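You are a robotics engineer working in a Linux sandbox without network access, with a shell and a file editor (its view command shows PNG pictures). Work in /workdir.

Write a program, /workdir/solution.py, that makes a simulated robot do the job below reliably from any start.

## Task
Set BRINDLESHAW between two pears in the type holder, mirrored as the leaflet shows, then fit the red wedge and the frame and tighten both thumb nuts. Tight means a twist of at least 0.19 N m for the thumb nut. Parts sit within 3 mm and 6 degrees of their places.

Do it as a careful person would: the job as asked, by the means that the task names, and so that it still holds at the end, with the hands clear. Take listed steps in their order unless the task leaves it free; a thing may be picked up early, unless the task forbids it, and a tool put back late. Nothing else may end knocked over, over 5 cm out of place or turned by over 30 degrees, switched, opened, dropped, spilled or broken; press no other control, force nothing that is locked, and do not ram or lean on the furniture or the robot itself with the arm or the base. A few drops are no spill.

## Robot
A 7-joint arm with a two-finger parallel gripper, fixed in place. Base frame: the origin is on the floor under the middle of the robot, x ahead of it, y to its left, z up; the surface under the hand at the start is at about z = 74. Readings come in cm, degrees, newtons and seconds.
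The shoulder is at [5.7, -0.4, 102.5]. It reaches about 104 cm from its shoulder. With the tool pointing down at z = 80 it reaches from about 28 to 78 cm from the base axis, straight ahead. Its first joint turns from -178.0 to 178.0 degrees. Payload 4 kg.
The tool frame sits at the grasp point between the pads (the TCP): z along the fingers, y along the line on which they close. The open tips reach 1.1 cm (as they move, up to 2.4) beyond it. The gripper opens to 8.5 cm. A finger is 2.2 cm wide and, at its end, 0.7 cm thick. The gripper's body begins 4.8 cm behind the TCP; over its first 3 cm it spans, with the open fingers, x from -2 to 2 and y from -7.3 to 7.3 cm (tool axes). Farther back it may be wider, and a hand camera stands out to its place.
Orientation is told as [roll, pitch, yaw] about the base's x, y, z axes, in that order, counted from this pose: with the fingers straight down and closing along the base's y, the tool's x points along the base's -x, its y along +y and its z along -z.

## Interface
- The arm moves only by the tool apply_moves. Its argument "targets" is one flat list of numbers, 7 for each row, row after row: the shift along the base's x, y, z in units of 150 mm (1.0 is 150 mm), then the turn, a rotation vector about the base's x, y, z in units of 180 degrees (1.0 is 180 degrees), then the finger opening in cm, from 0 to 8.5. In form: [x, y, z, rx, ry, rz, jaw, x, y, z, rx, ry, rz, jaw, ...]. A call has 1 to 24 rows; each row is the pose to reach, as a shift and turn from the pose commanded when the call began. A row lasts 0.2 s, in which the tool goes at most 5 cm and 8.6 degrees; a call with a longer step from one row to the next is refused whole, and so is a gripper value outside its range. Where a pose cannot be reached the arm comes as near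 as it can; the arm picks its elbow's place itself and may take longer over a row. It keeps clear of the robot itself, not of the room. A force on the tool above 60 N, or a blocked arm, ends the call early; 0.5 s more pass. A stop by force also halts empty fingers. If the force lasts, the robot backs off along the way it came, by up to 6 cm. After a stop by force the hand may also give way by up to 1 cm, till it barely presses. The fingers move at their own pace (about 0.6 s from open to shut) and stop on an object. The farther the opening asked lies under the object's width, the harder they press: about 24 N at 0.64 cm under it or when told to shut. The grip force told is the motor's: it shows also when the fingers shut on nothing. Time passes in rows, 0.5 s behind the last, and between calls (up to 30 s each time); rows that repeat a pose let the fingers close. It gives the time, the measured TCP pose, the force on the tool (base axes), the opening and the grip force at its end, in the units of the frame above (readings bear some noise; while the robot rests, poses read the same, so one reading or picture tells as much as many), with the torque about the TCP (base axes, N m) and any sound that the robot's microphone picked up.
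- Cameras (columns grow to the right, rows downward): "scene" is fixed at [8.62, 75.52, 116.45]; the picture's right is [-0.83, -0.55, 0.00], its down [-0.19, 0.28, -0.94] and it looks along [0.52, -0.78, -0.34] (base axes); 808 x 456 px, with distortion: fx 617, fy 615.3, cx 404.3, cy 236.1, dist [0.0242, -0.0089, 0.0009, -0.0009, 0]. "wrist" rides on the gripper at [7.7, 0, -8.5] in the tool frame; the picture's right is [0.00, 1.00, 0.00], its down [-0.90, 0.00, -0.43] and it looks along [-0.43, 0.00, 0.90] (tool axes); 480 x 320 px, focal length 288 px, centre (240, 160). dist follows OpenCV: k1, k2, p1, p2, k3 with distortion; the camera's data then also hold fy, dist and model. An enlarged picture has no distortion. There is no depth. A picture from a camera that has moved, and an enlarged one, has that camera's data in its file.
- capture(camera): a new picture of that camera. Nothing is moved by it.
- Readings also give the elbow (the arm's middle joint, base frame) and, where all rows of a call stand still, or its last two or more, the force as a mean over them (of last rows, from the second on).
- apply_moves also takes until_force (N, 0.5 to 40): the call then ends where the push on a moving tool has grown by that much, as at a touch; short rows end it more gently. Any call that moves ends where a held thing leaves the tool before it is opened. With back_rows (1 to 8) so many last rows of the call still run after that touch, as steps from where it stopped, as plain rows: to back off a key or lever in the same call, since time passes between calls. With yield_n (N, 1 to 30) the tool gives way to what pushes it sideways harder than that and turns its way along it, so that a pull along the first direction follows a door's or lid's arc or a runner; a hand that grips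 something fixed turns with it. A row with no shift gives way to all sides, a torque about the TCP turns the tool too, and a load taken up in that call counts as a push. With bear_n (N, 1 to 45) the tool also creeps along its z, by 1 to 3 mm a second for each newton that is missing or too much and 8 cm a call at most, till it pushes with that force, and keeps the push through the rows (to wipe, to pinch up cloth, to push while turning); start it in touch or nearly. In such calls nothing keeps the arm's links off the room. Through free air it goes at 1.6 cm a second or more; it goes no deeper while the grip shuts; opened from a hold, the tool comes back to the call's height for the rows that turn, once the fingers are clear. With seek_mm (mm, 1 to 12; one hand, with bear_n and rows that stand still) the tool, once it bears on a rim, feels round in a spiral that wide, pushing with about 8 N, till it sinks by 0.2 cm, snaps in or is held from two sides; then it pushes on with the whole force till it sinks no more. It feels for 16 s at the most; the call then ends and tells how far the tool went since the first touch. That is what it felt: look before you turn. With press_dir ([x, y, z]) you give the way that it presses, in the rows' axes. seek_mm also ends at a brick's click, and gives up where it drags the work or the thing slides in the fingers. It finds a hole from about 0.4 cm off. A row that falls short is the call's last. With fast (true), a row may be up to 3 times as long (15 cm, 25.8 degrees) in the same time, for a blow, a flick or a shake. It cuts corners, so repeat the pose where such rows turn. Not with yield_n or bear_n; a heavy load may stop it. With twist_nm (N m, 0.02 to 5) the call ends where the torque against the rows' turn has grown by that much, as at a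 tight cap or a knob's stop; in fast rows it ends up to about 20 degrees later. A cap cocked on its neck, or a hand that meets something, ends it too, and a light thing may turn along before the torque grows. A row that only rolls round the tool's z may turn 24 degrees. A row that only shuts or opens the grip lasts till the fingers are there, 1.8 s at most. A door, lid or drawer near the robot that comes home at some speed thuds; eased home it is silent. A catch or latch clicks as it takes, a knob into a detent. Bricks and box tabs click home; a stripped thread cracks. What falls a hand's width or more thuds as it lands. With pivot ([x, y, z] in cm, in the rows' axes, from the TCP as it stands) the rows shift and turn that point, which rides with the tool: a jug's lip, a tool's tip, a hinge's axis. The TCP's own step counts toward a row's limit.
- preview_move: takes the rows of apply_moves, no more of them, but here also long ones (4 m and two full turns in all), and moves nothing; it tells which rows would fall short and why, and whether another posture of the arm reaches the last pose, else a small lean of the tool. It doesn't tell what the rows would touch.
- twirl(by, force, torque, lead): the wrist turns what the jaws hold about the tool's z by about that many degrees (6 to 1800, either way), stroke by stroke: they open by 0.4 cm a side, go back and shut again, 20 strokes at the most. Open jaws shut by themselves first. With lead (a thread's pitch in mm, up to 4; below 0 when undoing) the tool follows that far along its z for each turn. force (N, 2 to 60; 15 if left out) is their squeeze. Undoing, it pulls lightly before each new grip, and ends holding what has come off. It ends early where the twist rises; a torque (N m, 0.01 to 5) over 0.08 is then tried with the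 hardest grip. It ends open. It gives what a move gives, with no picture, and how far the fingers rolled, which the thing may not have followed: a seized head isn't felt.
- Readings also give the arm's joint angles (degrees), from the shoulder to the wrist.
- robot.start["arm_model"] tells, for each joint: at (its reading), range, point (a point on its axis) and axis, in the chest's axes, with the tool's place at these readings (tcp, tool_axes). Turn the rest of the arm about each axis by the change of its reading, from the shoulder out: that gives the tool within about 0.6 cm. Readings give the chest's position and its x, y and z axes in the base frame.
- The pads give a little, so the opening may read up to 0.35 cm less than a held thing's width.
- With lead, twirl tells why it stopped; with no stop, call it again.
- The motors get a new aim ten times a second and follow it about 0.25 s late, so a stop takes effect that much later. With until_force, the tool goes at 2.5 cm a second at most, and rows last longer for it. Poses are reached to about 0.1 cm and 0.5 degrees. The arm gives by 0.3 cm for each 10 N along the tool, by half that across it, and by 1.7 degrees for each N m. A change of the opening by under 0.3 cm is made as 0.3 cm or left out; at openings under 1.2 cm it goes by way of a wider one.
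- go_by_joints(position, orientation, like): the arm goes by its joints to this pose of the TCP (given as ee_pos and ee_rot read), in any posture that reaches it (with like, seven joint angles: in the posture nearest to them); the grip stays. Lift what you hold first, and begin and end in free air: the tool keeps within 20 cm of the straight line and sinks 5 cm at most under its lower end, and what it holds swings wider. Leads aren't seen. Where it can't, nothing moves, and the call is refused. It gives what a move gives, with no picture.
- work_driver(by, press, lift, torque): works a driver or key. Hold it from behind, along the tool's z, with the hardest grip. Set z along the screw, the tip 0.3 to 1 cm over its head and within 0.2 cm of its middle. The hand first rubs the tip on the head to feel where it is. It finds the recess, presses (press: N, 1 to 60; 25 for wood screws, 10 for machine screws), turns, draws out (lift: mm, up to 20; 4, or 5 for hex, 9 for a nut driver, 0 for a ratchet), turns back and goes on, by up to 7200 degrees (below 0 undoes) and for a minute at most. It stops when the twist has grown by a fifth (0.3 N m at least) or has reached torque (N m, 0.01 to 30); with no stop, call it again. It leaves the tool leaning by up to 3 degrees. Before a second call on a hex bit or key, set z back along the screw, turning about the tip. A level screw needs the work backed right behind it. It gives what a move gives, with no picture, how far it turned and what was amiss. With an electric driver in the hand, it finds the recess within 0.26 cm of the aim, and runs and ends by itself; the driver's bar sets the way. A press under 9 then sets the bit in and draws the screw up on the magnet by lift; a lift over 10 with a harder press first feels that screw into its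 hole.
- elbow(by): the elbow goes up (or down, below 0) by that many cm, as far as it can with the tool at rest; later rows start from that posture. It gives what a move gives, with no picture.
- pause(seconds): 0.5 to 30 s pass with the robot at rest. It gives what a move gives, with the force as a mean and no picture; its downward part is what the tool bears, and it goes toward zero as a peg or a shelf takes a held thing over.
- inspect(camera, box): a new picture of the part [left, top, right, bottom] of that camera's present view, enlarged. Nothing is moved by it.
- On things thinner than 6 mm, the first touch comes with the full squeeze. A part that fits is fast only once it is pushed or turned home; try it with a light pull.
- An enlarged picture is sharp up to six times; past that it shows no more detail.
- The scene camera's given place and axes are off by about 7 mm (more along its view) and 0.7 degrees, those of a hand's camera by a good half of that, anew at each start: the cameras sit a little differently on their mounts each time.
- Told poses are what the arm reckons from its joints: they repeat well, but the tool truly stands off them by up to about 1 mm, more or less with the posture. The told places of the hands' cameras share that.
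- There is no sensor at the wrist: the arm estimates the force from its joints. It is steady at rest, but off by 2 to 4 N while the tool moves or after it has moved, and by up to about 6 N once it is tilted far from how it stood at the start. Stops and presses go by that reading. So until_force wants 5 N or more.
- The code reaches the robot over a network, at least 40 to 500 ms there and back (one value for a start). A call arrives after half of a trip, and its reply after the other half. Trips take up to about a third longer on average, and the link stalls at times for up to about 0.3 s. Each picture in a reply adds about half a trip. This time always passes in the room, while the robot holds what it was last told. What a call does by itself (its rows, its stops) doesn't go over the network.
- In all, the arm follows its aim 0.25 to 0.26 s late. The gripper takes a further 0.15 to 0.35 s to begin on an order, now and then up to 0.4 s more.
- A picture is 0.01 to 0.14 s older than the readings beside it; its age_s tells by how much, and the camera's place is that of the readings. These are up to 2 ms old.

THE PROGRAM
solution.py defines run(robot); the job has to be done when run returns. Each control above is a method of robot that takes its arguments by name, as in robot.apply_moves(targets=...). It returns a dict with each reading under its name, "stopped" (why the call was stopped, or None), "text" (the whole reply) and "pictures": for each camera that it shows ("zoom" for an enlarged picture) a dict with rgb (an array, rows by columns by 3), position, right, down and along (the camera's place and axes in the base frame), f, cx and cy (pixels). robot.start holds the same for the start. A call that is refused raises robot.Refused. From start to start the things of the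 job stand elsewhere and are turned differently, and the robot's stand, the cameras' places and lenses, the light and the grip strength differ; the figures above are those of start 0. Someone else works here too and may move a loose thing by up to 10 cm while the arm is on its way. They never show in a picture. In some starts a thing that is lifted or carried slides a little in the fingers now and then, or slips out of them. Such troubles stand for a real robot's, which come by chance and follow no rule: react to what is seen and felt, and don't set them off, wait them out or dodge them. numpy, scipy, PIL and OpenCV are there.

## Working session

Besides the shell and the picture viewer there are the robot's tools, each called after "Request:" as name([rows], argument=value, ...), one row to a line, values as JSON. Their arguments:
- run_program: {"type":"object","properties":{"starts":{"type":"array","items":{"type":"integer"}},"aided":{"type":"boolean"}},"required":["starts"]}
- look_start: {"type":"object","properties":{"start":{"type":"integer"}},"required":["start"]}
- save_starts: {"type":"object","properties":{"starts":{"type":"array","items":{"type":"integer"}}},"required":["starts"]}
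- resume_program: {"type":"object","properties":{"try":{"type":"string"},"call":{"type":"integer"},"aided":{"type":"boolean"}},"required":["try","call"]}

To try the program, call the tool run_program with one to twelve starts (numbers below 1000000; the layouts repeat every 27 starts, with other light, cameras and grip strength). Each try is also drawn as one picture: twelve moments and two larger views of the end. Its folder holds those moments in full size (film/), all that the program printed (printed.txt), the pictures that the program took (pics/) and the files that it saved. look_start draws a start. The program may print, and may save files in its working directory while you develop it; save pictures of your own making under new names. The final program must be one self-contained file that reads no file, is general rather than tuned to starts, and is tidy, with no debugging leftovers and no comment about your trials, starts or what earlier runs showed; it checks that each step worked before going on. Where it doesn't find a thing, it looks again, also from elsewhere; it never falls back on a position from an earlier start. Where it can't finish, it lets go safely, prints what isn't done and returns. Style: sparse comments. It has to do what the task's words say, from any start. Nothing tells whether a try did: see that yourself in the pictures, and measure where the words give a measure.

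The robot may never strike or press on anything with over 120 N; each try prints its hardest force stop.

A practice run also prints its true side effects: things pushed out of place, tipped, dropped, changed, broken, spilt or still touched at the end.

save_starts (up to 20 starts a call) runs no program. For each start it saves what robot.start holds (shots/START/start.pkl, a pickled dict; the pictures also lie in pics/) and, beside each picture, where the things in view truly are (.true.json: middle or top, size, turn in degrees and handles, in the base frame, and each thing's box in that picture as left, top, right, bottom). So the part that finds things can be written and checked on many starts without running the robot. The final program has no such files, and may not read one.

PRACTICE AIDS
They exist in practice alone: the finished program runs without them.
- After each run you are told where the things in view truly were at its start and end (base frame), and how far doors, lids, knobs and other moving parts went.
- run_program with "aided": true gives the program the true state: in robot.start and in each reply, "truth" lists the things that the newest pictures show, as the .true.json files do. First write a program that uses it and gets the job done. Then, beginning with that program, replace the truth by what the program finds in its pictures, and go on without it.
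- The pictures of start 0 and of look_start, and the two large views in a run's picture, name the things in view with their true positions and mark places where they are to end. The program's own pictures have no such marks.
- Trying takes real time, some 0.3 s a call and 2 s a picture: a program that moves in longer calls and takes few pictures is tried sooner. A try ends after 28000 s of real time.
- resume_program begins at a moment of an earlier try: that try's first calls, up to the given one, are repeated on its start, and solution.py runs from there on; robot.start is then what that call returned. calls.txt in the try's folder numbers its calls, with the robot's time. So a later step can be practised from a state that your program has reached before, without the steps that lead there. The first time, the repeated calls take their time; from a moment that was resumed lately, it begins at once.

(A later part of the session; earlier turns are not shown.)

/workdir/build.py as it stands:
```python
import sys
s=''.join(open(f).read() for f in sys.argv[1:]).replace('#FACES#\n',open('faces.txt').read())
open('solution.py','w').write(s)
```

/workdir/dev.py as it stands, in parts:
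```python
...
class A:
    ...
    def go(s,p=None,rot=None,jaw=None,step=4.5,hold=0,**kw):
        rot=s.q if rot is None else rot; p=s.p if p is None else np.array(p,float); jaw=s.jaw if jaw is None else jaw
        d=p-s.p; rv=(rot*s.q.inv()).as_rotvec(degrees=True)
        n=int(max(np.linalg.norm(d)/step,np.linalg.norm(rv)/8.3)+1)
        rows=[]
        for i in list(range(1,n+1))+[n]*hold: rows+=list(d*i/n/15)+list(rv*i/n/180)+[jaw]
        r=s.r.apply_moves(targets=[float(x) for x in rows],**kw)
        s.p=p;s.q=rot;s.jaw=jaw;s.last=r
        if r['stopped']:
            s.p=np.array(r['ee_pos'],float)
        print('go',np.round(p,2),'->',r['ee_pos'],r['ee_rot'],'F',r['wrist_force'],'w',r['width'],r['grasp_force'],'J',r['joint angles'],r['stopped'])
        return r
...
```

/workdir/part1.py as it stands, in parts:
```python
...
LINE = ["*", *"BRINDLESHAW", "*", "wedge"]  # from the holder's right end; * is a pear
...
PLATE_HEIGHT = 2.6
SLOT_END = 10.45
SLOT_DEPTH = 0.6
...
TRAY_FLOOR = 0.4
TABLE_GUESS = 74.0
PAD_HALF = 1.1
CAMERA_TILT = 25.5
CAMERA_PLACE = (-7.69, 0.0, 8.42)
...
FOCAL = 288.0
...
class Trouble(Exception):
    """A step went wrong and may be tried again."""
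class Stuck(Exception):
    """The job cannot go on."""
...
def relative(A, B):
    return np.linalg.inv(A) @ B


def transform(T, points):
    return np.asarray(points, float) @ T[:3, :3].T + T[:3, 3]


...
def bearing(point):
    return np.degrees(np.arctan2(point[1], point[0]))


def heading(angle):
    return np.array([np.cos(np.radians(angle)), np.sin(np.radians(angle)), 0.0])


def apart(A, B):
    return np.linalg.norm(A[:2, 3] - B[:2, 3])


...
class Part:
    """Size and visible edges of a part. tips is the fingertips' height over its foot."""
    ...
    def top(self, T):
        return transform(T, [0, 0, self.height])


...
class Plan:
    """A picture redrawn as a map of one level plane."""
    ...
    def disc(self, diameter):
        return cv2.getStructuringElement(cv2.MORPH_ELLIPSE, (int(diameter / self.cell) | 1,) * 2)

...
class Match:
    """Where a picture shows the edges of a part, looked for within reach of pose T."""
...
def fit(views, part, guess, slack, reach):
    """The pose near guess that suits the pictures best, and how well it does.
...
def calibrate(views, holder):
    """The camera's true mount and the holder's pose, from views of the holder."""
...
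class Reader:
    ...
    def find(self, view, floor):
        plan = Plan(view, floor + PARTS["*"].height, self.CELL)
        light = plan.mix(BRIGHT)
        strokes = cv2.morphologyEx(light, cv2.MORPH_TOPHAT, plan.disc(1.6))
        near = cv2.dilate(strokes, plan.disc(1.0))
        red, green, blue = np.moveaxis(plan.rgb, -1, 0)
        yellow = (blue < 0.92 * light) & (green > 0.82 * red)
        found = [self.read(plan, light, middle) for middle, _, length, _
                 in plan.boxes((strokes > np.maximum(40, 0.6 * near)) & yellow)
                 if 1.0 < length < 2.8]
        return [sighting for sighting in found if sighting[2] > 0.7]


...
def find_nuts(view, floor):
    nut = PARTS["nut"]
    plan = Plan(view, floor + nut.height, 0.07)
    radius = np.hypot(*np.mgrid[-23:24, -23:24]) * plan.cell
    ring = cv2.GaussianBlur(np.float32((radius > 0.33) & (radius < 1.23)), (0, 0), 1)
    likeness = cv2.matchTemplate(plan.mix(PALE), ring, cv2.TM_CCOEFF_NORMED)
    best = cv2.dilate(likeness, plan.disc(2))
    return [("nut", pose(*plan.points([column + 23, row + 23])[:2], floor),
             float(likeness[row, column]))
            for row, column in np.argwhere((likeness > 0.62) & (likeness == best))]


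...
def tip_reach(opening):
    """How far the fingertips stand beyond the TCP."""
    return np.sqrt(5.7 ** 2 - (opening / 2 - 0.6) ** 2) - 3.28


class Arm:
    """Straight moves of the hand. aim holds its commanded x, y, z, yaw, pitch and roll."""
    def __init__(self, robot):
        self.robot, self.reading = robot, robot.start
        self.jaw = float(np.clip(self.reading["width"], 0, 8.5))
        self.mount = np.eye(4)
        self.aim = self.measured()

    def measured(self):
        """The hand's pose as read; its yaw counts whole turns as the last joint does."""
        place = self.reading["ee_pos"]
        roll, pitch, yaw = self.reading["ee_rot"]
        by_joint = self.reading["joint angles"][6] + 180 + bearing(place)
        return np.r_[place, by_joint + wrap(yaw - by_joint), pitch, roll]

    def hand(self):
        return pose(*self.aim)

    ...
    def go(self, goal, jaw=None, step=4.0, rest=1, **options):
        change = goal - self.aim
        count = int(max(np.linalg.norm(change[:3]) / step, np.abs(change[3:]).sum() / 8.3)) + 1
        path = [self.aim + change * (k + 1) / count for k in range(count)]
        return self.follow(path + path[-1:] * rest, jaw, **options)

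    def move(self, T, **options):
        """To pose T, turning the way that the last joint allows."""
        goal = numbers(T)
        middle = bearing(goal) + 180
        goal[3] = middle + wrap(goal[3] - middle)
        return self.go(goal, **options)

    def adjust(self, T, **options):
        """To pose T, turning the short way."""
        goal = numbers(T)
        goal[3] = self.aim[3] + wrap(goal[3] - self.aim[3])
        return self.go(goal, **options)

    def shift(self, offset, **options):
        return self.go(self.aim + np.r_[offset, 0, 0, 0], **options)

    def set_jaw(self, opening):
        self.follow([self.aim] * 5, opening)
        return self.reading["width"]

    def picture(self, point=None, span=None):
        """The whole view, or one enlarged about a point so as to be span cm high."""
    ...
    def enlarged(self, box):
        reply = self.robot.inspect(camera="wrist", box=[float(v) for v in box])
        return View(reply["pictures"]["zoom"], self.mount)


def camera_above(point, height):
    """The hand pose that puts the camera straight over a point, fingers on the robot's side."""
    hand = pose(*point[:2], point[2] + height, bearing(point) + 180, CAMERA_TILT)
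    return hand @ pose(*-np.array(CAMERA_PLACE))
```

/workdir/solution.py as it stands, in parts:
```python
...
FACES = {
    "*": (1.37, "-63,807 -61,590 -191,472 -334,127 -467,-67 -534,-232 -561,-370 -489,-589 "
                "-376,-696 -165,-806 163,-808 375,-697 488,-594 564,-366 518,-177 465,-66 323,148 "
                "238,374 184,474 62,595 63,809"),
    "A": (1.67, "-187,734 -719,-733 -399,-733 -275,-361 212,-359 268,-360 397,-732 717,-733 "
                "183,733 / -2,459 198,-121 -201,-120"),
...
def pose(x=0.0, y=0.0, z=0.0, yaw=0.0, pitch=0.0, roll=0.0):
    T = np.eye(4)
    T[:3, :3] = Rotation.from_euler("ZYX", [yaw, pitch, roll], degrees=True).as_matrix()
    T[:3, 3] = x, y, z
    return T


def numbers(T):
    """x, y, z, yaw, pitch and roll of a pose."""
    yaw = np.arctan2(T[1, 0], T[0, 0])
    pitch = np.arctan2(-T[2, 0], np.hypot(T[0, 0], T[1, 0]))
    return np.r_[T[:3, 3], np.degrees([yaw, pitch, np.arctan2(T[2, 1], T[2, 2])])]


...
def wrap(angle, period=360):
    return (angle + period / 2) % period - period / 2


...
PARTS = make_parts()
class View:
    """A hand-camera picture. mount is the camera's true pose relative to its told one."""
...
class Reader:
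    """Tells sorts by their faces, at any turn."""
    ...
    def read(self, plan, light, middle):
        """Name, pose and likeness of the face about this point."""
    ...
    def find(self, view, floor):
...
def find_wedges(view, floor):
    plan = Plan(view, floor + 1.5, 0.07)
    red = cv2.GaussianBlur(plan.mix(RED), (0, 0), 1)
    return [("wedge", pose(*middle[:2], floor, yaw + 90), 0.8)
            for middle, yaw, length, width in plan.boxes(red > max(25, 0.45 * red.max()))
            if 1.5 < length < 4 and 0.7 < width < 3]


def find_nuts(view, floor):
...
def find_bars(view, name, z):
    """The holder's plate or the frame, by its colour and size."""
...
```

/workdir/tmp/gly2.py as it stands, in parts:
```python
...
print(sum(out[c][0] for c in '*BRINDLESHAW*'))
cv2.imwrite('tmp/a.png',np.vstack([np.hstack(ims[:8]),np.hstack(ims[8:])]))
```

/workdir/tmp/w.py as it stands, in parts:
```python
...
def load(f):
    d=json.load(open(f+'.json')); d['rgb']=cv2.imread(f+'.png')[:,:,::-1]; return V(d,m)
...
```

```bash
cd /workdir; cat > tmp/off.py <<'E'
import sys,glob,json,re; sys.path.insert(0,'.')
from solution import *
np.set_printoptions(precision=2,suppress=True,linewidth=170)
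def pics(run):
    out=[]
    for f in sorted(glob.glob(f'runs/{run}/pics/*.png'),key=lambda f:int(f.split('/')[-1].split('_')[0])):
        if f.split('/')[-1].startswith('000'): continue
        d=json.load(open(f[:-4]+'.json')); d['rgb']=cv2.imread(f)[:,:,::-1]; d['file']=f; out.append(d)
    return out
def truth(st):
    T=json.load(open(f'shots/{st%27}/pics/000_scene.true.json'))['things']
    nm=lambda n: n[7].upper() if n.startswith('letter') else '*' if n[0]=='p' else n.split()[-1]
    return [(nm(t['name']),np.array(t['centre']),t['yaw']) for t in T]
E
cat > tmp/t1.py <<'E'
from off import *
rd=Reader(); ims=[]
for st in (1,3,7,9,12,24):
    P=pics(f'008_start{st}'); pr=open(f'runs/008_start{st}/printed.txt').read()
    m=pose(*map(float,re.findall(r'\[([^\[\]]*)\] [\d.]+\s*$',pr)[0].split()))
    S=[]
    for i,p in enumerate(P[:15]):
        v=View(p,m)
        S+=[(i,)+s for s in (find_bars(v,'frame',75.4) if i%3==0 else rd.find(v,74.35)+find_wedges(v,74.35)+find_nuts(v,73.95))]
    T=truth(st); txt=''
    used=set()
    for n,c,y in T:
        hit=[k for k,s in enumerate(S) if np.linalg.norm(s[2][:2,3]-c[:2])<1.2]; used|=set(hit)
        txt+=f" {n}:"+','.join((f'{S[k][1]}!' if S[k][1]!=n else '')+f"{S[k][3]:.2f}"+(f"<{wrap(numbers(S[k][2])[3]-y):.0f}>" if n!='nut' and abs(wrap(numbers(S[k][2])[3]-y,PARTS[n].turn))>8 else '') for k in hit)
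    print(st,txt); print('   extra',' '.join(f"{s[0]}:{s[1]}({s[2][0,3]:.0f},{s[2][1,3]:.0f}){s[3]:.2f}" for k,s in enumerate(S) if k not in used))
    if st in (3,9,12): ims.append(np.vstack([np.hstack([cv2.resize(P[3*a+b]['rgb'],(360,240),interpolation=cv2.INTER_AREA) for a in range(4,-1,-1)]) for b in (1,2)]))
cv2.imwrite('tmp/a.png',np.vstack(ims)[:,:,::-1])
E
python3 tmp/t1.py
```

```text
1  *:0.97,0.96 B:0.98,0.98,0.93,0.98 R:0.96 I:0.93,0.96 N:0.92 D:0.96 L:0.94 E:0.94 S:0.97,0.94 H:0.97,0.97 A:0.96 W:*!0.76<-37>,0.97 *:0.96 wedge:0.80 frame:1.00,1.00 nut:0.97
   extra 0:frame(52,-20)0.62 1:T(49,-47)0.99 1:M(59,-53)0.93 2:*(48,-26)0.70 4:nut(76,-35)0.92 4:nut(81,-24)0.65 7:O(61,14)0.98 8:O(61,14)0.97 8:nut(59,11)0.64 8:nut(58,17)0.64 10:O(61,14)0.97 11:O(61,14)0.97 11:nut(59,12)0.63 11:nut(58,17)0.65
3  *:0.98 B:0.94 R:0.94,0.93 I:0.97,0.97 N:0.94<-179> D:0.95 L:0.95,0.96 E: S:0.97,0.96 H:0.94 A:0.98,0.87 W:0.97 *:0.97 wedge:0.80,0.80 frame:1.00,1.00 nut:0.97
   extra 1:T(53,-38)0.95 1:nut(45,-61)0.64 1:nut(57,-47)0.66 1:nut(60,-47)0.67 1:nut(58,-41)0.67 2:T(53,-38)0.96 4:T(52,-38)0.95 4:M(64,-39)0.94 4:I(48,-41)0.74 4:*(66,-50)0.73 4:nut(73,-33)0.95 4:nut(66,-31)0.64 10:O(67,25)0.97 13:*(57,36)0.74 14:*(51,29)0.74
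7  *:0.97 B:0.96 R:0.94 I:0.98 N: D:0.98 L:0.96 E: S:0.97 H:0.96 A:I!0.74<174>,0.97,0.98 W:0.98,I!0.71<-145>,I!0.73<-145> *:0.90 wedge:0.80,0.80 frame:1.00,1.00 nut:0.97
   extra 1:*(55,-35)0.74 1:nut(50,-56)0.69 1:nut(61,-55)0.66 2:*(56,-36)0.72 4:T(61,-34)0.96 4:M(72,-34)0.94 5:nut(50,-26)0.62 7:nut(83,-15)0.69 7:nut(78,-11)0.96 7:nut(80,-2)0.65 7:nut(80,5)0.64 8:nut(45,4)0.63 10:O(63,31)0.99 10:*(84,19)0.80 10:nut(63,9)0.76 13:*(61,41)0.73 13:*(49,38)0.76 14:*(48,28)0.72
9  *:0.98 B:0.98 R:0.89,0.95 I:0.99 N:0.97 D:0.98,0.98 L:0.97,0.98 E:0.97 S:0.98 H:0.94 A:0.97,0.82 W:0.97 *:0.98 wedge:0.80 frame:1.00,1.00 nut:0.97
   extra 1:M(54,-39)0.97 1:nut(52,-62)0.63 1:nut(40,-56)0.69 2:T(44,-34)0.96 4:M(54,-39)0.97 4:nut(72,-33)0.68 4:nut(77,-16)0.96 5:nut(45,-25)0.63 5:nut(37,-25)0.66 7:I(69,17)0.81 7:nut(77,-16)0.95 7:nut(73,-15)0.67 7:nut(80,-15)0.64 7:nut(73,10)0.63 10:O(68,29)0.97 11:I(53,36)0.72 13:*(61,41)0.71 13:nut(55,46)0.68 13:nut(46,50)0.64 14:*(53,38)0.72 14:*(51,30)0.72
12  *:0.96 B:0.94 R:0.93,0.90 I:0.97 N:0.90<-177> D:0.92,0.94 L:0.94 E:0.91 S:0.93,I!0.71<111> H:0.94 A:0.83,0.94 W:0.95 *:0.96 wedge:0.80,0.80<144> frame:1.00,0.99 nut:0.98,0.64,0.68
   extra 1:T(50,-38)0.94 1:nut(54,-47)0.68 1:nut(57,-47)0.64 1:nut(55,-42)0.64 1:nut(58,-42)0.64 1:nut(50,-41)0.66 2:T(50,-38)0.93 2:*(44,-47)0.73 4:T(50,-38)0.92 4:M(62,-40)0.91 4:nut(71,-42)0.94 4:nut(66,-32)0.64 4:nut(78,-21)0.64 5:T(50,-38)0.92 5:nut(36,-26)0.64 7:I(83,-1)0.81 7:nut(78,12)0.65 8:*(53,18)0.71 10:O(66,25)0.94 10:nut(64,22)0.66 10:nut(63,27)0.65 13:*(54,33)0.77 13:nut(43,74)0.63 14:*(55,33)0.73 14:*(49,28)0.71
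24  *:0.98 B:0.97 R:0.93 I:0.98,0.96 N: D:0.97,0.98,0.97 L:0.96 E: S:0.94,0.96 H:0.95 A:0.98,0.95 W:0.97 *:0.92 wedge:0.80,0.80 frame:1.00,1.00 nut:0.97
   extra 1:*(56,-35)0.74 1:*(70,-50)0.74 1:nut(45,-61)0.68 1:nut(56,-59)0.63 1:nut(61,-56)0.66 1:nut(64,-53)0.67 2:*(56,-35)0.83 2:nut(35,-51)0.62 4:T(61,-35)0.96 4:M(72,-35)0.93 4:nut(67,-25)0.65 4:nut(76,-16)0.96 7:nut(76,-16)0.96 7:nut(74,9)0.63 10:O(70,25)0.98 10:nut(61,39)0.64 13:nut(51,45)0.65 14:*(52,31)0.74
```

View /workdir/tmp/a.png

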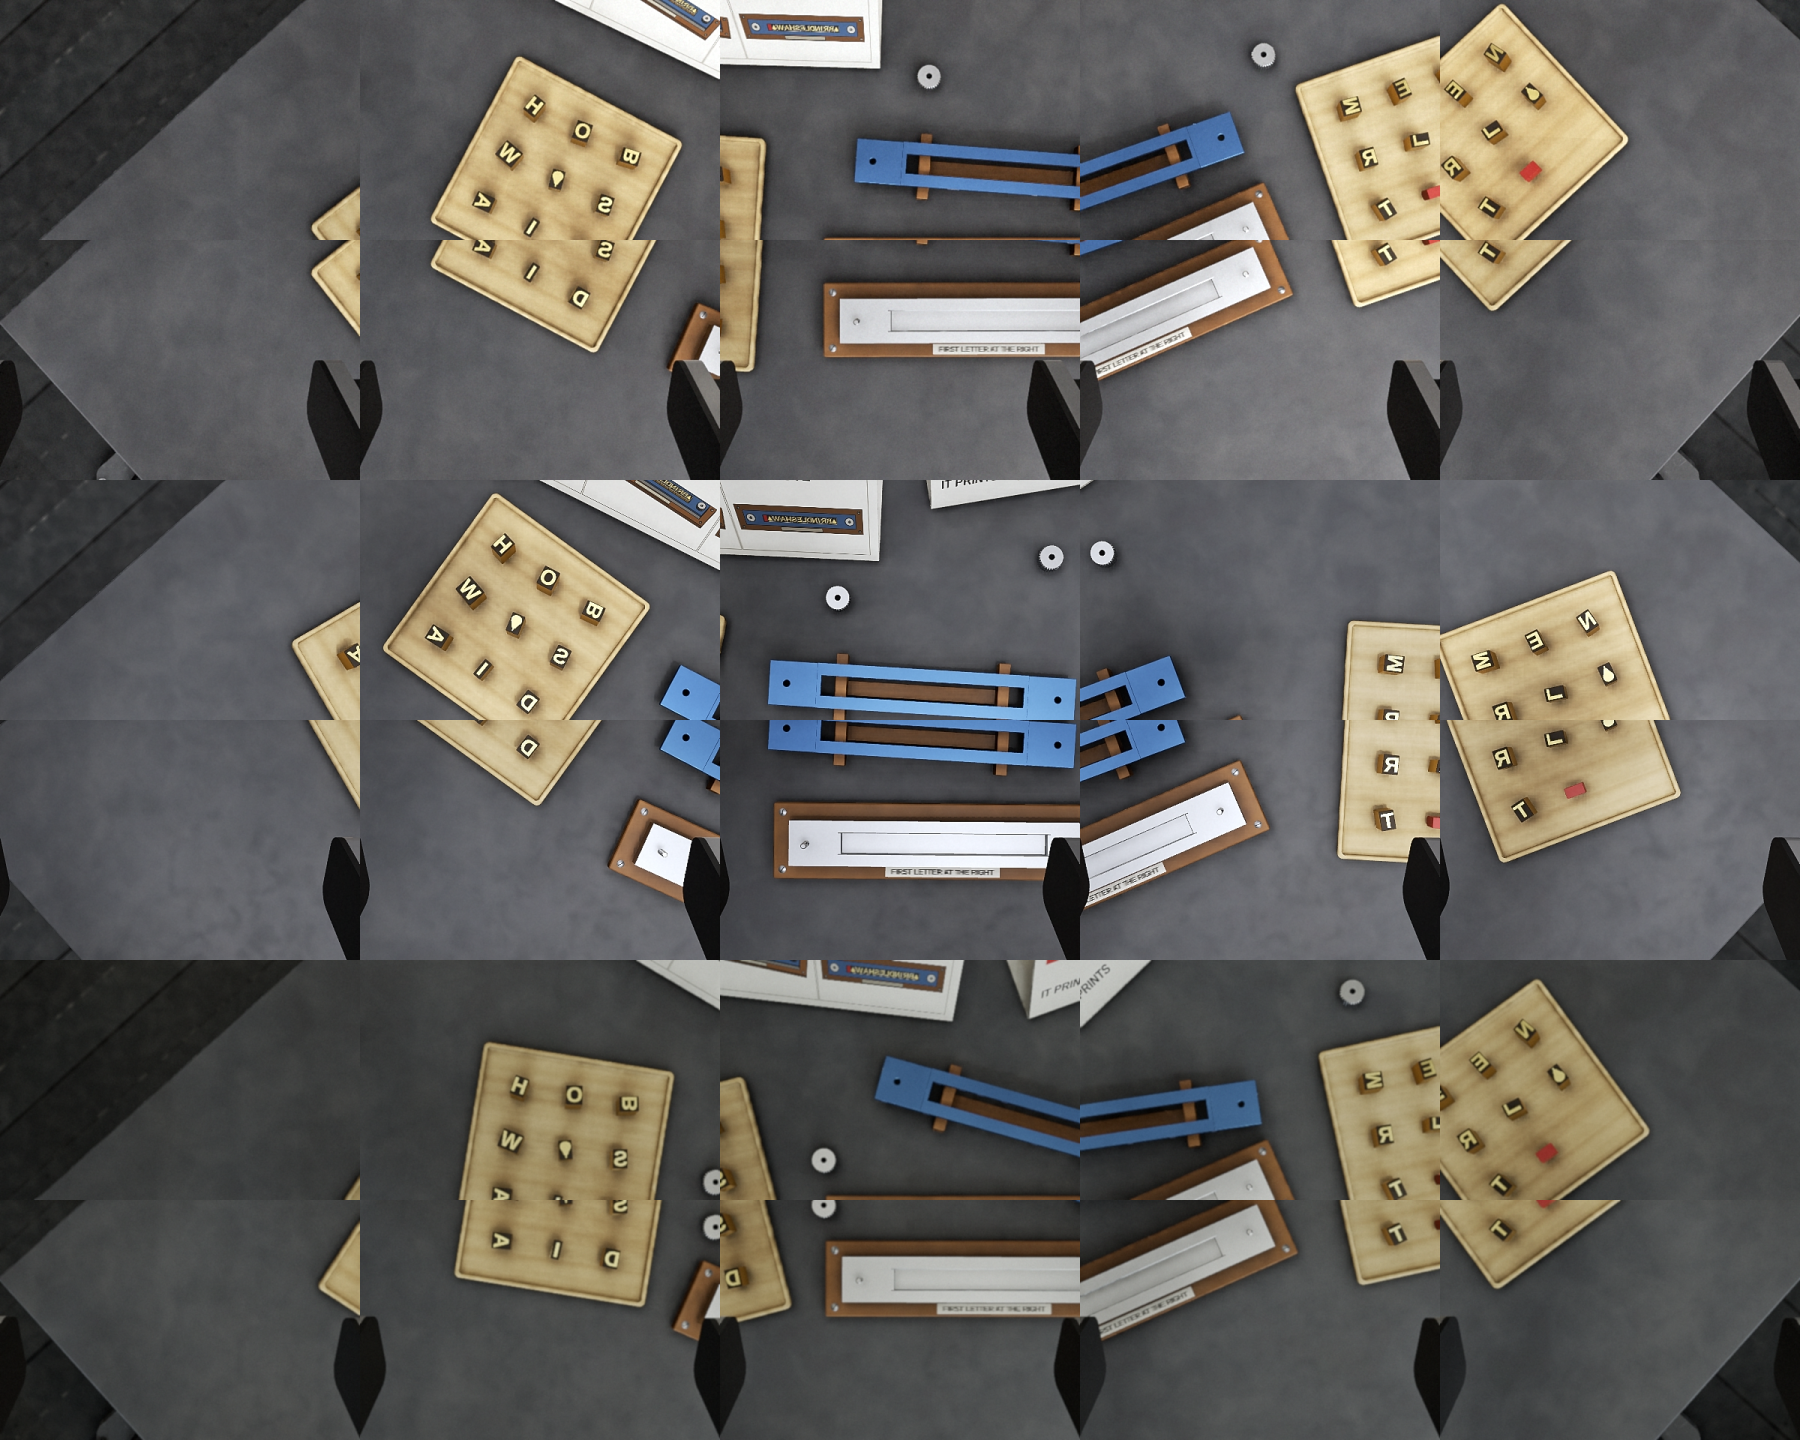

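```bash
cd /workdir; python3 - <<'E'
s=open('part1.py').read()
s=s.replace("if sighting[2] > 0.7]","if sighting[2] > 0.85]").replace("(likeness > 0.62)","(likeness > 0.8)")
s=s.replace('''        self.aim = self.measured()

    def measured''','''        self.aim = self.measured()
        model = robot.start["arm_model"]
        joints = np.array(model["point"])
        self.shoulder = np.array(self.reading["chest position"]) + [*joints[0, :2], joints[1, 2]]
        self.span = np.linalg.norm(np.diff(joints[[1, 3, 5]], axis=0), axis=1).sum()
        self.wrist = np.linalg.norm(joints[5] - model["tcp"])

    def reaches(self, T):
        return np.linalg.norm(transform(T, [0, 0, self.wrist]) - self.shoulder) < self.span - 1.2

    def measured''')
s=s.replace('''    def move(self, T, **options):
        """To pose T, turning the way that the last joint allows."""
        goal = numbers(T)
        middle = bearing(goal) + 180
        goal[3] = middle + wrap(goal[3] - middle)
        return self.go(goal, **options)

''','')
s=s.replace('''def camera_above(''','''def unwound(T):
    """The numbers of a hand pose, with the yaw that the last joint allows."""
    aim = numbers(T)
    middle = bearing(aim) + 180
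    aim[3] = middle + wrap(aim[3] - middle)
    return aim


def lifted(T, height):
    return pose(z=height) @ T


def camera_above(''')
open('part1.py','w').write(s)
E
cat > part2.py <<'E'


class Job:
    # Points on the outside of the gripper, its camera and the wrist, in the hand's axes.
    HULL = np.array([[x, side * y, z] for side in (-1, 1) for x, y, z in (
        (2, 6.8, 5), (-2, 6.8, 5), (-10.3, 2.5, 8), (3.3, 3.3, 10), (-9, 4.5, 18))])

    def __init__(self, robot):
        self.robot, self.arm, self.reader = robot, Arm(robot), Reader()
        self.table, self.holder = TABLE_GUESS, None
        self.horizon = np.full(360, 200.0)  # by bearing, where the leaflets' feet stand
        self.sightings = []
        self.held = self.grip = None
        self.placed = 0

    # Getting about

    def clear(self, hand):
        """Whether this pose is in reach and keeps off the leaflets, which lean back."""
        points = transform(hand, self.HULL)
        room = self.horizon[np.round(bearing(points.T)).astype(int)]
        room = room + 0.33 * (points[:, 2] - self.table) - 0.5
        return self.arm.reaches(hand) and (np.hypot(*points.T[:2]) < room).all()

    def carry_height(self):
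        return self.table + PLATE_HEIGHT + 2.4

    def travel(self, hand, jaw=None):
        """To a pose over the table: up first or down last, and round the leaflets."""
        start, goal = self.arm.aim.copy(), unwound(hand)
        stops = [goal]
        if not all(self.clear(pose(*start + k * (goal - start))) for k in np.arange(1, 20) / 20):
            inner = min(62, self.horizon.min() - 12)
            stops = [np.r_[aim[:2] * min(1, inner / np.hypot(*aim[:2])), aim[2:]]
                     for aim in (start, goal)] + stops
        for stop in stops:
            self.checked(self.arm.go(stop, jaw, rest=2 if stop is goal else 0))

    def checked(self, arrived):
        if self.held and self.arm.reading["width"] < self.held_width - 0.4:
            raise Trouble(f"{self.held.name} left the fingers")
        if not arrived:
            raise Trouble(f"a move ended early: {self.arm.reading['stopped'] or 'out of reach'}")

    def rise(self):
        low = self.carry_height() + 3.5 - self.arm.aim[2]
        if low > 0:
            self.arm.shift([0, 0, low], step=2)

    # Looking

    def look_down(self, point, height):
        point = np.r_[point[:2], self.table]
        while not self.clear(camera_above(point, height)) and np.hypot(*point[:2]) > 50:
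            point[:2] *= 0.98
        self.travel(camera_above(point, height), 8.5)

    def sweep(self, bearings, radius):
        views = []
        if abs(bearing(self.arm.aim) - bearings[0]) > abs(bearing(self.arm.aim) - bearings[-1]):
            bearings = bearings[::-1]
        for angle in bearings:
            self.look_down(radius * heading(angle), 47)
            views += [self.arm.picture(), self.arm.enlarged([120, 0, 360, 160]),
                      self.arm.enlarged([120, 125, 360, 285])]
        return views

    def survey(self):
        """Finds the holder, calibrates the camera on it and notes where things lie."""
        start = self.arm.aim
        self.arm.go(np.r_[start[:2] * 45 / np.hypot(*start[:2]), max(start[2], 104), start[3:]], 8.5)
        views = []
        for bearings, radius in (np.arange(-54, 49, 17), 61), (np.arange(-62, 63, 18), 52):
            views += self.sweep(bearings, radius)
            found = [s for view in views[::3]
                     for s in find_bars(view, "holder", self.table + PLATE_HEIGHT)]
            for _, T, _ in sorted(found, key=lambda s: -s[2])[:2]:
                if self.measure_holder(T):
                    for view in views:
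                        view.pose = view.told @ self.arm.mount
                        self.note(view)
                        self.note_leaflets(view)
                    print('DBG holder', numbers(self.holder), numbers(self.arm.mount), 'horizon', self.horizon[np.arange(-50, 50, 5)].round())  #DBG
                    print('DBG seen', ' '.join(f'{n}({T[0,3]:.0f},{T[1,3]:.0f})' for n, T, q in self.sightings))  #DBG
                    return
        raise Stuck("the type holder was not found")

    def measure_holder(self, rough):
        if wrap(numbers(rough)[3] - bearing(rough[:, 3])) > 0:
            rough = rough @ pose(yaw=180)
        views, angles = [], [(0, 0), (-90, 0), (-90, CAMERA_TILT), (-180, 0)]
        for side in (-1, 1):
            end = transform(rough, [13 * side, 0, 0])
            for yaw, pitch in angles[::-side]:
                camera = pose(*end, numbers(rough)[3] + yaw, pitch - CAMERA_TILT) @ pose(z=19)
                self.travel(camera @ pose(pitch=CAMERA_TILT) @ pose(*-np.array(CAMERA_PLACE)))
                views.append(self.arm.picture(end, 9))
        mount, holder, quality = calibrate(views, rough)
        if quality < 0.85:
            return False
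        self.arm.mount, self.holder, self.table = mount, holder, holder[2, 3] - PLATE_HEIGHT
        return True

    def note_leaflets(self, view):
        if view.focal < 1.5 * FOCAL:
            return
        plan = Plan(view, self.table, 0.2)
        low, high = plan.rgb.min(-1), plan.rgb.max(-1)
        white = np.uint8((low > 0.84 * high) & (low > 1.5 * np.median(low[plan.seen])))
        white = cv2.morphologyEx(white, cv2.MORPH_OPEN, plan.disc(0.5))
        count, labels = cv2.connectedComponents(white)
        for label in range(1, count):
            points = plan.points(np.argwhere(labels == label)[:, ::-1])
            on_holder = np.abs(transform(np.linalg.inv(self.holder), points)[:, :2]) < [20, 5]
            if np.ptp(points, axis=0).max() > 6 and on_holder.all(1).mean() < 0.5:
                np.minimum.at(self.horizon, np.round(bearing(points.T)).astype(int),
                              np.hypot(*points.T[:2]))

    def detect(self, view, names, floor=None):
        floor = self.table + TRAY_FLOOR if floor is None else floor
        found = []
        if set(names) & set(FACES):
            found += self.reader.find(view, floor)
        if "wedge" in names:
            found += find_wedges(view, floor)
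        if "nut" in names:
            found += find_nuts(view, floor - TRAY_FLOOR)
        if "frame" in names:
            found += find_bars(view, "frame", floor + 1)
        return [s for s in found if s[0] in names
                and np.hypot(*s[1][:2, 3]) < self.horizon[round(bearing(s[1][:, 3]))]]

    def note(self, view):
        for sighting in self.detect(view, list(PARTS) if view.focal > 1.5 * FOCAL else ["frame"]):
            self.remember(*sighting)

    def remember(self, name, T, quality=1.0):
        same = [s for s in self.sightings if s[0] == name and apart(s[1], T) < 1.5]
        self.forget(name, T)
        self.sightings.insert(0, max([(name, T, quality)] + same * (quality < 1), key=lambda s: s[2]))

    def forget(self, name, T):
        self.sightings = [s for s in self.sightings if s[0] != name or apart(s[1], T) > 1.5]

    def loose(self, name):
        """Where parts of this name were last seen, save those already fitted."""
        fitted = [self.place(k) for k in range(self.placed) if LINE[k] == name]
        return [T for seen, T, _ in self.sightings
                if seen == name and all(apart(T, other) > 1 for other in fitted)]

    def glance(self, point):
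        self.look_down(point, 40)
        self.note(self.arm.picture())
        for box in ([0, 10, 270, 190], [210, 10, 480, 190], [120, 125, 360, 285]):
            self.note(self.arm.enlarged(box))

    def search(self, name, near):
        """Yields after each wider search for a part."""
        if near is not None:
            self.glance(near)
            yield
        for bearings, radius in (np.arange(-54, 49, 17), 61), (np.arange(-62, 63, 18), 68):
            for view in self.sweep(bearings, radius):
                self.note(view)
            yield

    def examine(self, part, rough):
        """The exact pose of a part that should lie under the camera, or None."""
        if part.name == "frame":
            view, found = self.arm.enlarged([100, 0, 380, 187]), [rough]
        else:
            view = self.arm.picture(part.top(rough), 5)
            floor = rough[2, 3] + TRAY_FLOOR * (part.name == "nut")
            found = [T for _, T, _ in self.detect(view, [part.name], floor)] + [rough]
        for guess in found:
            turns = range(0, 180, 30) if part.name == "wedge" else (0,)
            slack = (0.4, 0.4, 0.3, 8 * bool(part.turn), 0, 0)
            T, quality = max((fit([view], part, guess @ pose(yaw=yaw), slack, 0.3) for yaw in turns),
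                             key=lambda result: result[1])
            if quality > 0.65:
                if part.name in "NS":
                    T = right_way_up(self.arm.picture(part.top(T), 2.5), part, T)
                print('DBG examine', part.name, numbers(T), round(quality, 2))  #DBG
                return T
        print('DBG examine failed', part.name, numbers(rough), len(found), quality)  #DBG
        return None

    def held_pose(self):
        """The pose of what the fingers hold, as the camera shows it."""
        part, hand = self.held, self.arm.hand()
        if part.name == "frame":
            view = self.arm.enlarged([100, 0, 380, 187])
        else:
            view = self.arm.picture(transform(hand @ self.grip, [0, 0, 0.7 * part.height]), 4.5)
        best = None, 0
        for x, z, pitch in [(0, 0, 0)] + [(x, z, pitch) for x in (0, -0.4, 0.4, -0.8, 0.8)
                                          for z in (0, -0.5) for pitch in (0, -15, 15)]:
            guess = hand @ pose(x, 0, z - 2, 0, pitch) @ pose(z=2) @ self.grip
            slack = (0.4, 0.1, 0.3, 1.0 * bool(part.turn), 5, 0.3)
            best = max(best, fit([view], part, guess, slack, 0.3), key=lambda result: result[1])
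            if best[1] > 0.75:
                break
        print('DBG held', part.name, numbers(relative(self.grip, relative(hand, best[0]))), round(best[1], 2))  #DBG
        if best[1] < 0.5:
            raise Trouble(f"{part.name} is not seen in the fingers")
        self.grip = relative(hand, best[0])
        return best[0]

    # Taking and putting down

    def working_grasps(self, part, T):
        """Upright grasps from which a part can be fitted, the best first."""
        height = part.tips + tip_reach(part.depth)
        if part.name == "nut":
            out = bearing(T[:, 3]) - numbers(T)[3]
            return [T @ pose(z=height, yaw=out + yaw)
                    for yaw in (180, 150, 210, 120, 240, 90, 270, 60, 300, 30, 330)]
        if part.name == "frame":
            # Off its middle, so that the camera sees an end of the window.
            return [T @ pose(yaw=yaw) @ pose(-3, 0, height) for yaw in (0, 180)]
        # The pads stay behind the face that will meet the line.
        grasps = [pose(min(0, part.width / 2 - 0.08 - PAD_HALF), 0, height, yaw) for yaw in (0, 180)]
        return [T @ grasp for grasp in grasps]

    def fetching_grasps(self, part, T):
        """Grasps that lean outward, for parts too far off or too near a leaflet."""
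        out = bearing(T[:, 3]) + 180 - numbers(T)[3]
        grasps = []
        if part.name == "nut":
            options = [(out + yaw, part.depth) for yaw in (0, -25, 25, -50, 50)]
        else:
            options = sorted(((yaw, part.width if yaw % 180 else part.depth)
                              for yaw in (0, 90, 180, 270)), key=lambda o: abs(wrap(o[0] - out)))[:2]
        for pitch in (CAMERA_TILT, 35):
            for yaw, width in options:
                corner = pose(0.5, 0, 0.7 * part.tips, 0, pitch)
                grasps.append((T @ pose(yaw=yaw) @ corner @ pose(-PAD_HALF, 0, tip_reach(width)), width))
        return grasps

    def hover(self, hand, T):
        return lifted(hand, max(self.carry_height() - T[2, 3], 3))

    def plan_grasp(self, part, T):
        """Hand pose, width between the pads, and whether the part can be fitted from it."""
        if part.turn == 180 and abs(wrap(numbers(T)[3] - numbers(self.holder)[3])) > 90:
            T = T @ pose(yaw=180)
        options = [(hand, part.depth, True) for hand in self.working_grasps(part, T)]
        options += [(hand, width, False) for hand, width in self.fetching_grasps(part, T)]
        for hand, width, working in options:
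            wound = abs(wrap(numbers(hand)[3] - bearing(hand[:, 3])))
            if wound > 20 and self.clear(hand) and self.clear(self.hover(hand, T)):
                return T, hand, width, working
        raise Trouble(f"{part.name} is out of reach")

    def approach(self, part, T):
        """Brings the open hand over a part; gives its grasp, or None if the part is gone."""
        for _ in range(3):
            T, hand, width, _ = self.plan_grasp(part, T)
            self.travel(self.hover(hand, T), width + 1.2)
            self.forget(part.name, T)
            T = self.examine(part, T)
            if T is None:
                return None
            self.remember(part.name, T)
            plan = self.plan_grasp(part, T)
            off = numbers(relative(hand, plan[1]))
            if np.abs(off[:3]).max() < 1.2 and np.abs(off[3:]).max() < 10:
                return plan
        return None

    def find(self, part):
        last = self.lost_at
        searches = None
        while True:
            while self.loose(part.name):
                rough = self.loose(part.name)[0]
                plan = self.approach(part, rough)
                if plan:
                    return plan
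                self.forget(part.name, rough)
                last = rough[:3, 3]
            searches = searches or self.search(part.name, last)
            if next(searches, False) is False:
                raise Stuck(f"{part.name} was not found")

    lost_at = None

    def take(self, part):
        """Ends with the part lifted in a grasp from which it can be fitted."""
        for _ in range(3):
            T, hand, width, working = self.find(part)
            self.checked(self.arm.adjust(lifted(hand, 2.2), jaw=width + 1.0, step=1.5, rest=0))
            self.checked(self.arm.adjust(hand, step=0.5, until_force=8))
            reading = self.arm.set_jaw(width - 0.8)
            print('DBG gripped', part.name, reading, self.arm.reading['grasp_force'], working, self.arm.aim, self.arm.reading['wrist_force'])  #DBG
            if abs(reading - width + 0.1) > 0.3:
                raise Trouble(f"the fingers did not close on {part.name}")
            self.forget(part.name, T)
            self.held, self.held_width, self.grip = part, reading, relative(hand, T)
            self.checked(self.arm.adjust(self.hover(hand, T), step=1.5))
            if working:
                return
            self.put_aside()
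        raise Trouble(f"{part.name} could not be brought into reach")

    def release(self, margin=1.0):
        opening = self.held_width + margin
        self.held = None
        self.arm.set_jaw(opening)

    def put_aside(self):
        """Stands the held part on the free table in front of the holder."""
        part = self.held
        spot = transform(self.holder, [0, -13, -PLATE_HEIGHT])
        level = numbers(self.arm.hand() @ self.grip)[3] - self.arm.aim[3]
        goal = pose(*spot, bearing(spot) + 180 + level)
        self.travel(self.hover(goal @ np.linalg.inv(self.grip), goal))
        self.held_pose()
        hand = goal @ np.linalg.inv(self.grip)
        self.checked(self.arm.adjust(lifted(hand, 0.6), step=1.5, rest=0))
        self.arm.adjust(lifted(hand, -0.3), step=0.15, until_force=5)
        self.release()
        self.remember(part.name, goal)
        self.rise()

    # The steps

    def place(self, index):
        """Where a piece of the line belongs; the slot's play is shared out between them."""
        widths = [PARTS[name].width for name in LINE[:index + 1]]
        play = 0.19 if LINE[index] == "wedge" else 0.03 + 0.009 * index
        return self.holder @ pose(SLOT_END - sum(widths) + widths[-1] / 2 - play, 0, -SLOT_DEPTH)

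    def holder_here(self):
        """The holder's pose as it appears from the arm's present posture."""
        view = self.arm.enlarged([100, 0, 380, 187])
        T, quality = fit([view], PARTS["holder"], self.holder, (0.05, 0.1, 0.1, 0.2, 0, 0), 0.2)
        print('DBG local', numbers(relative(self.holder, T)), round(quality, 2))  #DBG
        return T if quality > 0.7 else self.holder

    def set_piece(self, index):
        part = PARTS[LINE[index]]
        self.take(part)
        gap = pose(x=0 if part.name == "wedge" else -0.3)
        self.travel(self.hover(self.place(index) @ gap @ np.linalg.inv(self.grip), self.place(index)))
        goal = self.holder_here() @ relative(self.holder, self.place(index))
        self.held_pose()
        unhand = np.linalg.inv(self.grip)
        self.checked(self.arm.adjust(lifted(goal @ gap @ unhand, 2.6), step=0.5))
        self.checked(self.arm.adjust(lifted(goal @ gap @ unhand, 1.0), step=0.8, rest=1, until_force=8))
        a = self.arm.adjust(lifted(goal @ gap @ unhand, 0.1), step=0.2, until_force=7)
        print('DBG down', a, numbers(relative(goal, pose(*self.arm.measured()) @ self.grip)), self.arm.reading['wrist_force'])  #DBG
        self.checked(a)
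        a = self.arm.adjust(lifted(goal @ unhand, 0.1), step=0.1, until_force=8)
        print('DBG slide', a, numbers(relative(goal, pose(*self.arm.measured()) @ self.grip)), self.arm.reading['wrist_force'])  #DBG
        a = self.arm.shift([0, 0, -0.4], step=0.1, until_force=5)
        print('DBG seat', a, numbers(relative(goal, pose(*self.arm.measured()) @ self.grip)), self.arm.reading['wrist_force'])  #DBG
        self.release()
        self.arm.shift([0, 0, 3], step=1)
        view = self.arm.picture(part.top(goal), 4.5)
        T, quality = fit([view], part, goal, (0.3, 0.1, 0.2, 3, 2, 1), 0.3)
        print('DBG set', part.name, numbers(relative(goal, T)), round(quality, 2))  #DBG

    def run(self):
        self.survey()
        for index in range(len(LINE)):
            self.set_piece(index)
            self.placed = index + 1


def right_way_up(view, part, T):
    """Of a nearly symmetric face's two turns, the one that suits its outline better."""
    face = Part(part.name, (part.width, part.depth, part.height), 0, part.fixed_edges)
    results = []
    for yaw in (0, 180):
        turned = fit([view], face, T @ pose(yaw=yaw), (0.2, 0.2, 0.2, 3, 0.5, 0.5), 0.1)[0]
        errors = Match(view, face, turned, 0.08).errors(turned)
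        results.append((np.minimum(np.abs(errors - np.median(errors)), 0.02).mean(), yaw))
    print('DBG way up', results)  #DBG
    return T @ pose(yaw=min(results)[1])


def run(robot):
    np.set_printoptions(precision=2, suppress=True, linewidth=200)  #DBG
    Job(robot).run()
E
python3 build.py part1.py part2.py
```

```text
(no output)
```

Request:
run_program(starts=[0])

```text
start 0: the program crashed; ended at 51 s after 46 calls; force stops 0; side effects: none; picture: runs/009_start0/film.png
truly, at the start (base frame, cm): pear ornament middle [52.7, 29.6, 75.6], turned 128.0 degrees; letter b type middle [60.2, 26.8, 75.6], turned 36.0 degrees; letter r type middle [51.1, -34.3, 75.6], turned -104.0 degrees; letter i type middle [47.5, 27.2, 75.6], turned -69.0 degrees; letter n type middle [54.5, -46.6, 75.6], turned 93.0 degrees; letter d type middle [49.9, 22.0, 75.6], turned -68.0 degrees; letter l type middle [50.0, -39.9, 75.6], turned 160.0 degrees; letter e type middle [55.6, -41.0, 75.6], turned -96.0 degrees; letter s type middle [55.1, 24.4, 75.6], turned -56.0 degrees; letter h type middle [55.4, 37.1, 75.6], turned -76.0 degrees; letter a type middle [45.1, 32.3, 75.6], turned -152.0 degrees; letter w type middle [50.3, 34.7, 75.6], turned -78.0 degrees; pear ornament middle [48.9, -45.5, 75.6], turned -97.0 degrees; locking wedge middle [44.4, -38.8, 75.4], turned -12.0 degrees; locking frame middle [66.0, -9.1, 75.7], turned -89.0 degrees; thumb nut middle [75.7, 3.1, 74.5], turned -82.0 degrees
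truly, at the end (base frame, cm): pear ornament middle [52.7, 29.6, 75.6], turned 128.0 degrees; letter b type middle [60.2, 26.8, 75.6], turned 36.0 degrees; letter r type middle [51.1, -34.3, 75.6], turned -104.0 degrees; letter i type middle [47.5, 27.2, 75.6], turned -69.0 degrees; letter n type middle [54.5, -46.6, 75.6], turned 93.0 degrees; letter d type middle [49.9, 22.0, 75.6], turned -68.0 degrees; letter l type middle [50.0, -39.9, 75.6], turned 160.0 degrees; letter e type middle [55.6, -41.0, 75.6], turned -96.0 degrees; letter s type middle [55.1, 24.4, 75.6], turned -56.0 degrees; letter h type middle [55.4, 37.1, 75.6], turned -76.0 degrees; letter a type middle [45.1, 32.3, 75.6], turned -152.0 degrees; letter w type middle [50.3, 34.7, 75.6], turned -78.0 degrees; pear ornament middle [48.9, -45.5, 75.6], turned -97.0 degrees; locking wedge middle [44.4, -38.8, 75.4], turned -12.0 degrees; locking frame middle [66.0, -9.1, 75.7], turned -89.0 degrees; thumb nut middle [75.7, 3.1, 74.5], turned -82.0 degrees
Traceback (most recent call last):
  File "solution.py", line 974, in run
    Job(robot).run()
    ~~~~~~~~~~~~~~^^
  File "solution.py", line 954, in run
    self.survey()
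    ~~~~~~~~~~~^^
  File "solution.py", line 670, in survey
    self.note(view)
    ~~~~~~~~~^^^^^^
  File "solution.py", line 724, in note
    self.remember(*sighting)
    ~~~~~~~~~~~~~^^^^^^^^^^^
  File "solution.py", line 729, in remember
    self.sightings.insert(0, max([(name, T, quality)] + same * (quality < 1), key=lambda s: s[2]))
                                                        ~~~~~^~~~~~~~~~~~~~~
TypeError: can't multiply sequence by non-int of type 'numpy.bool'
```

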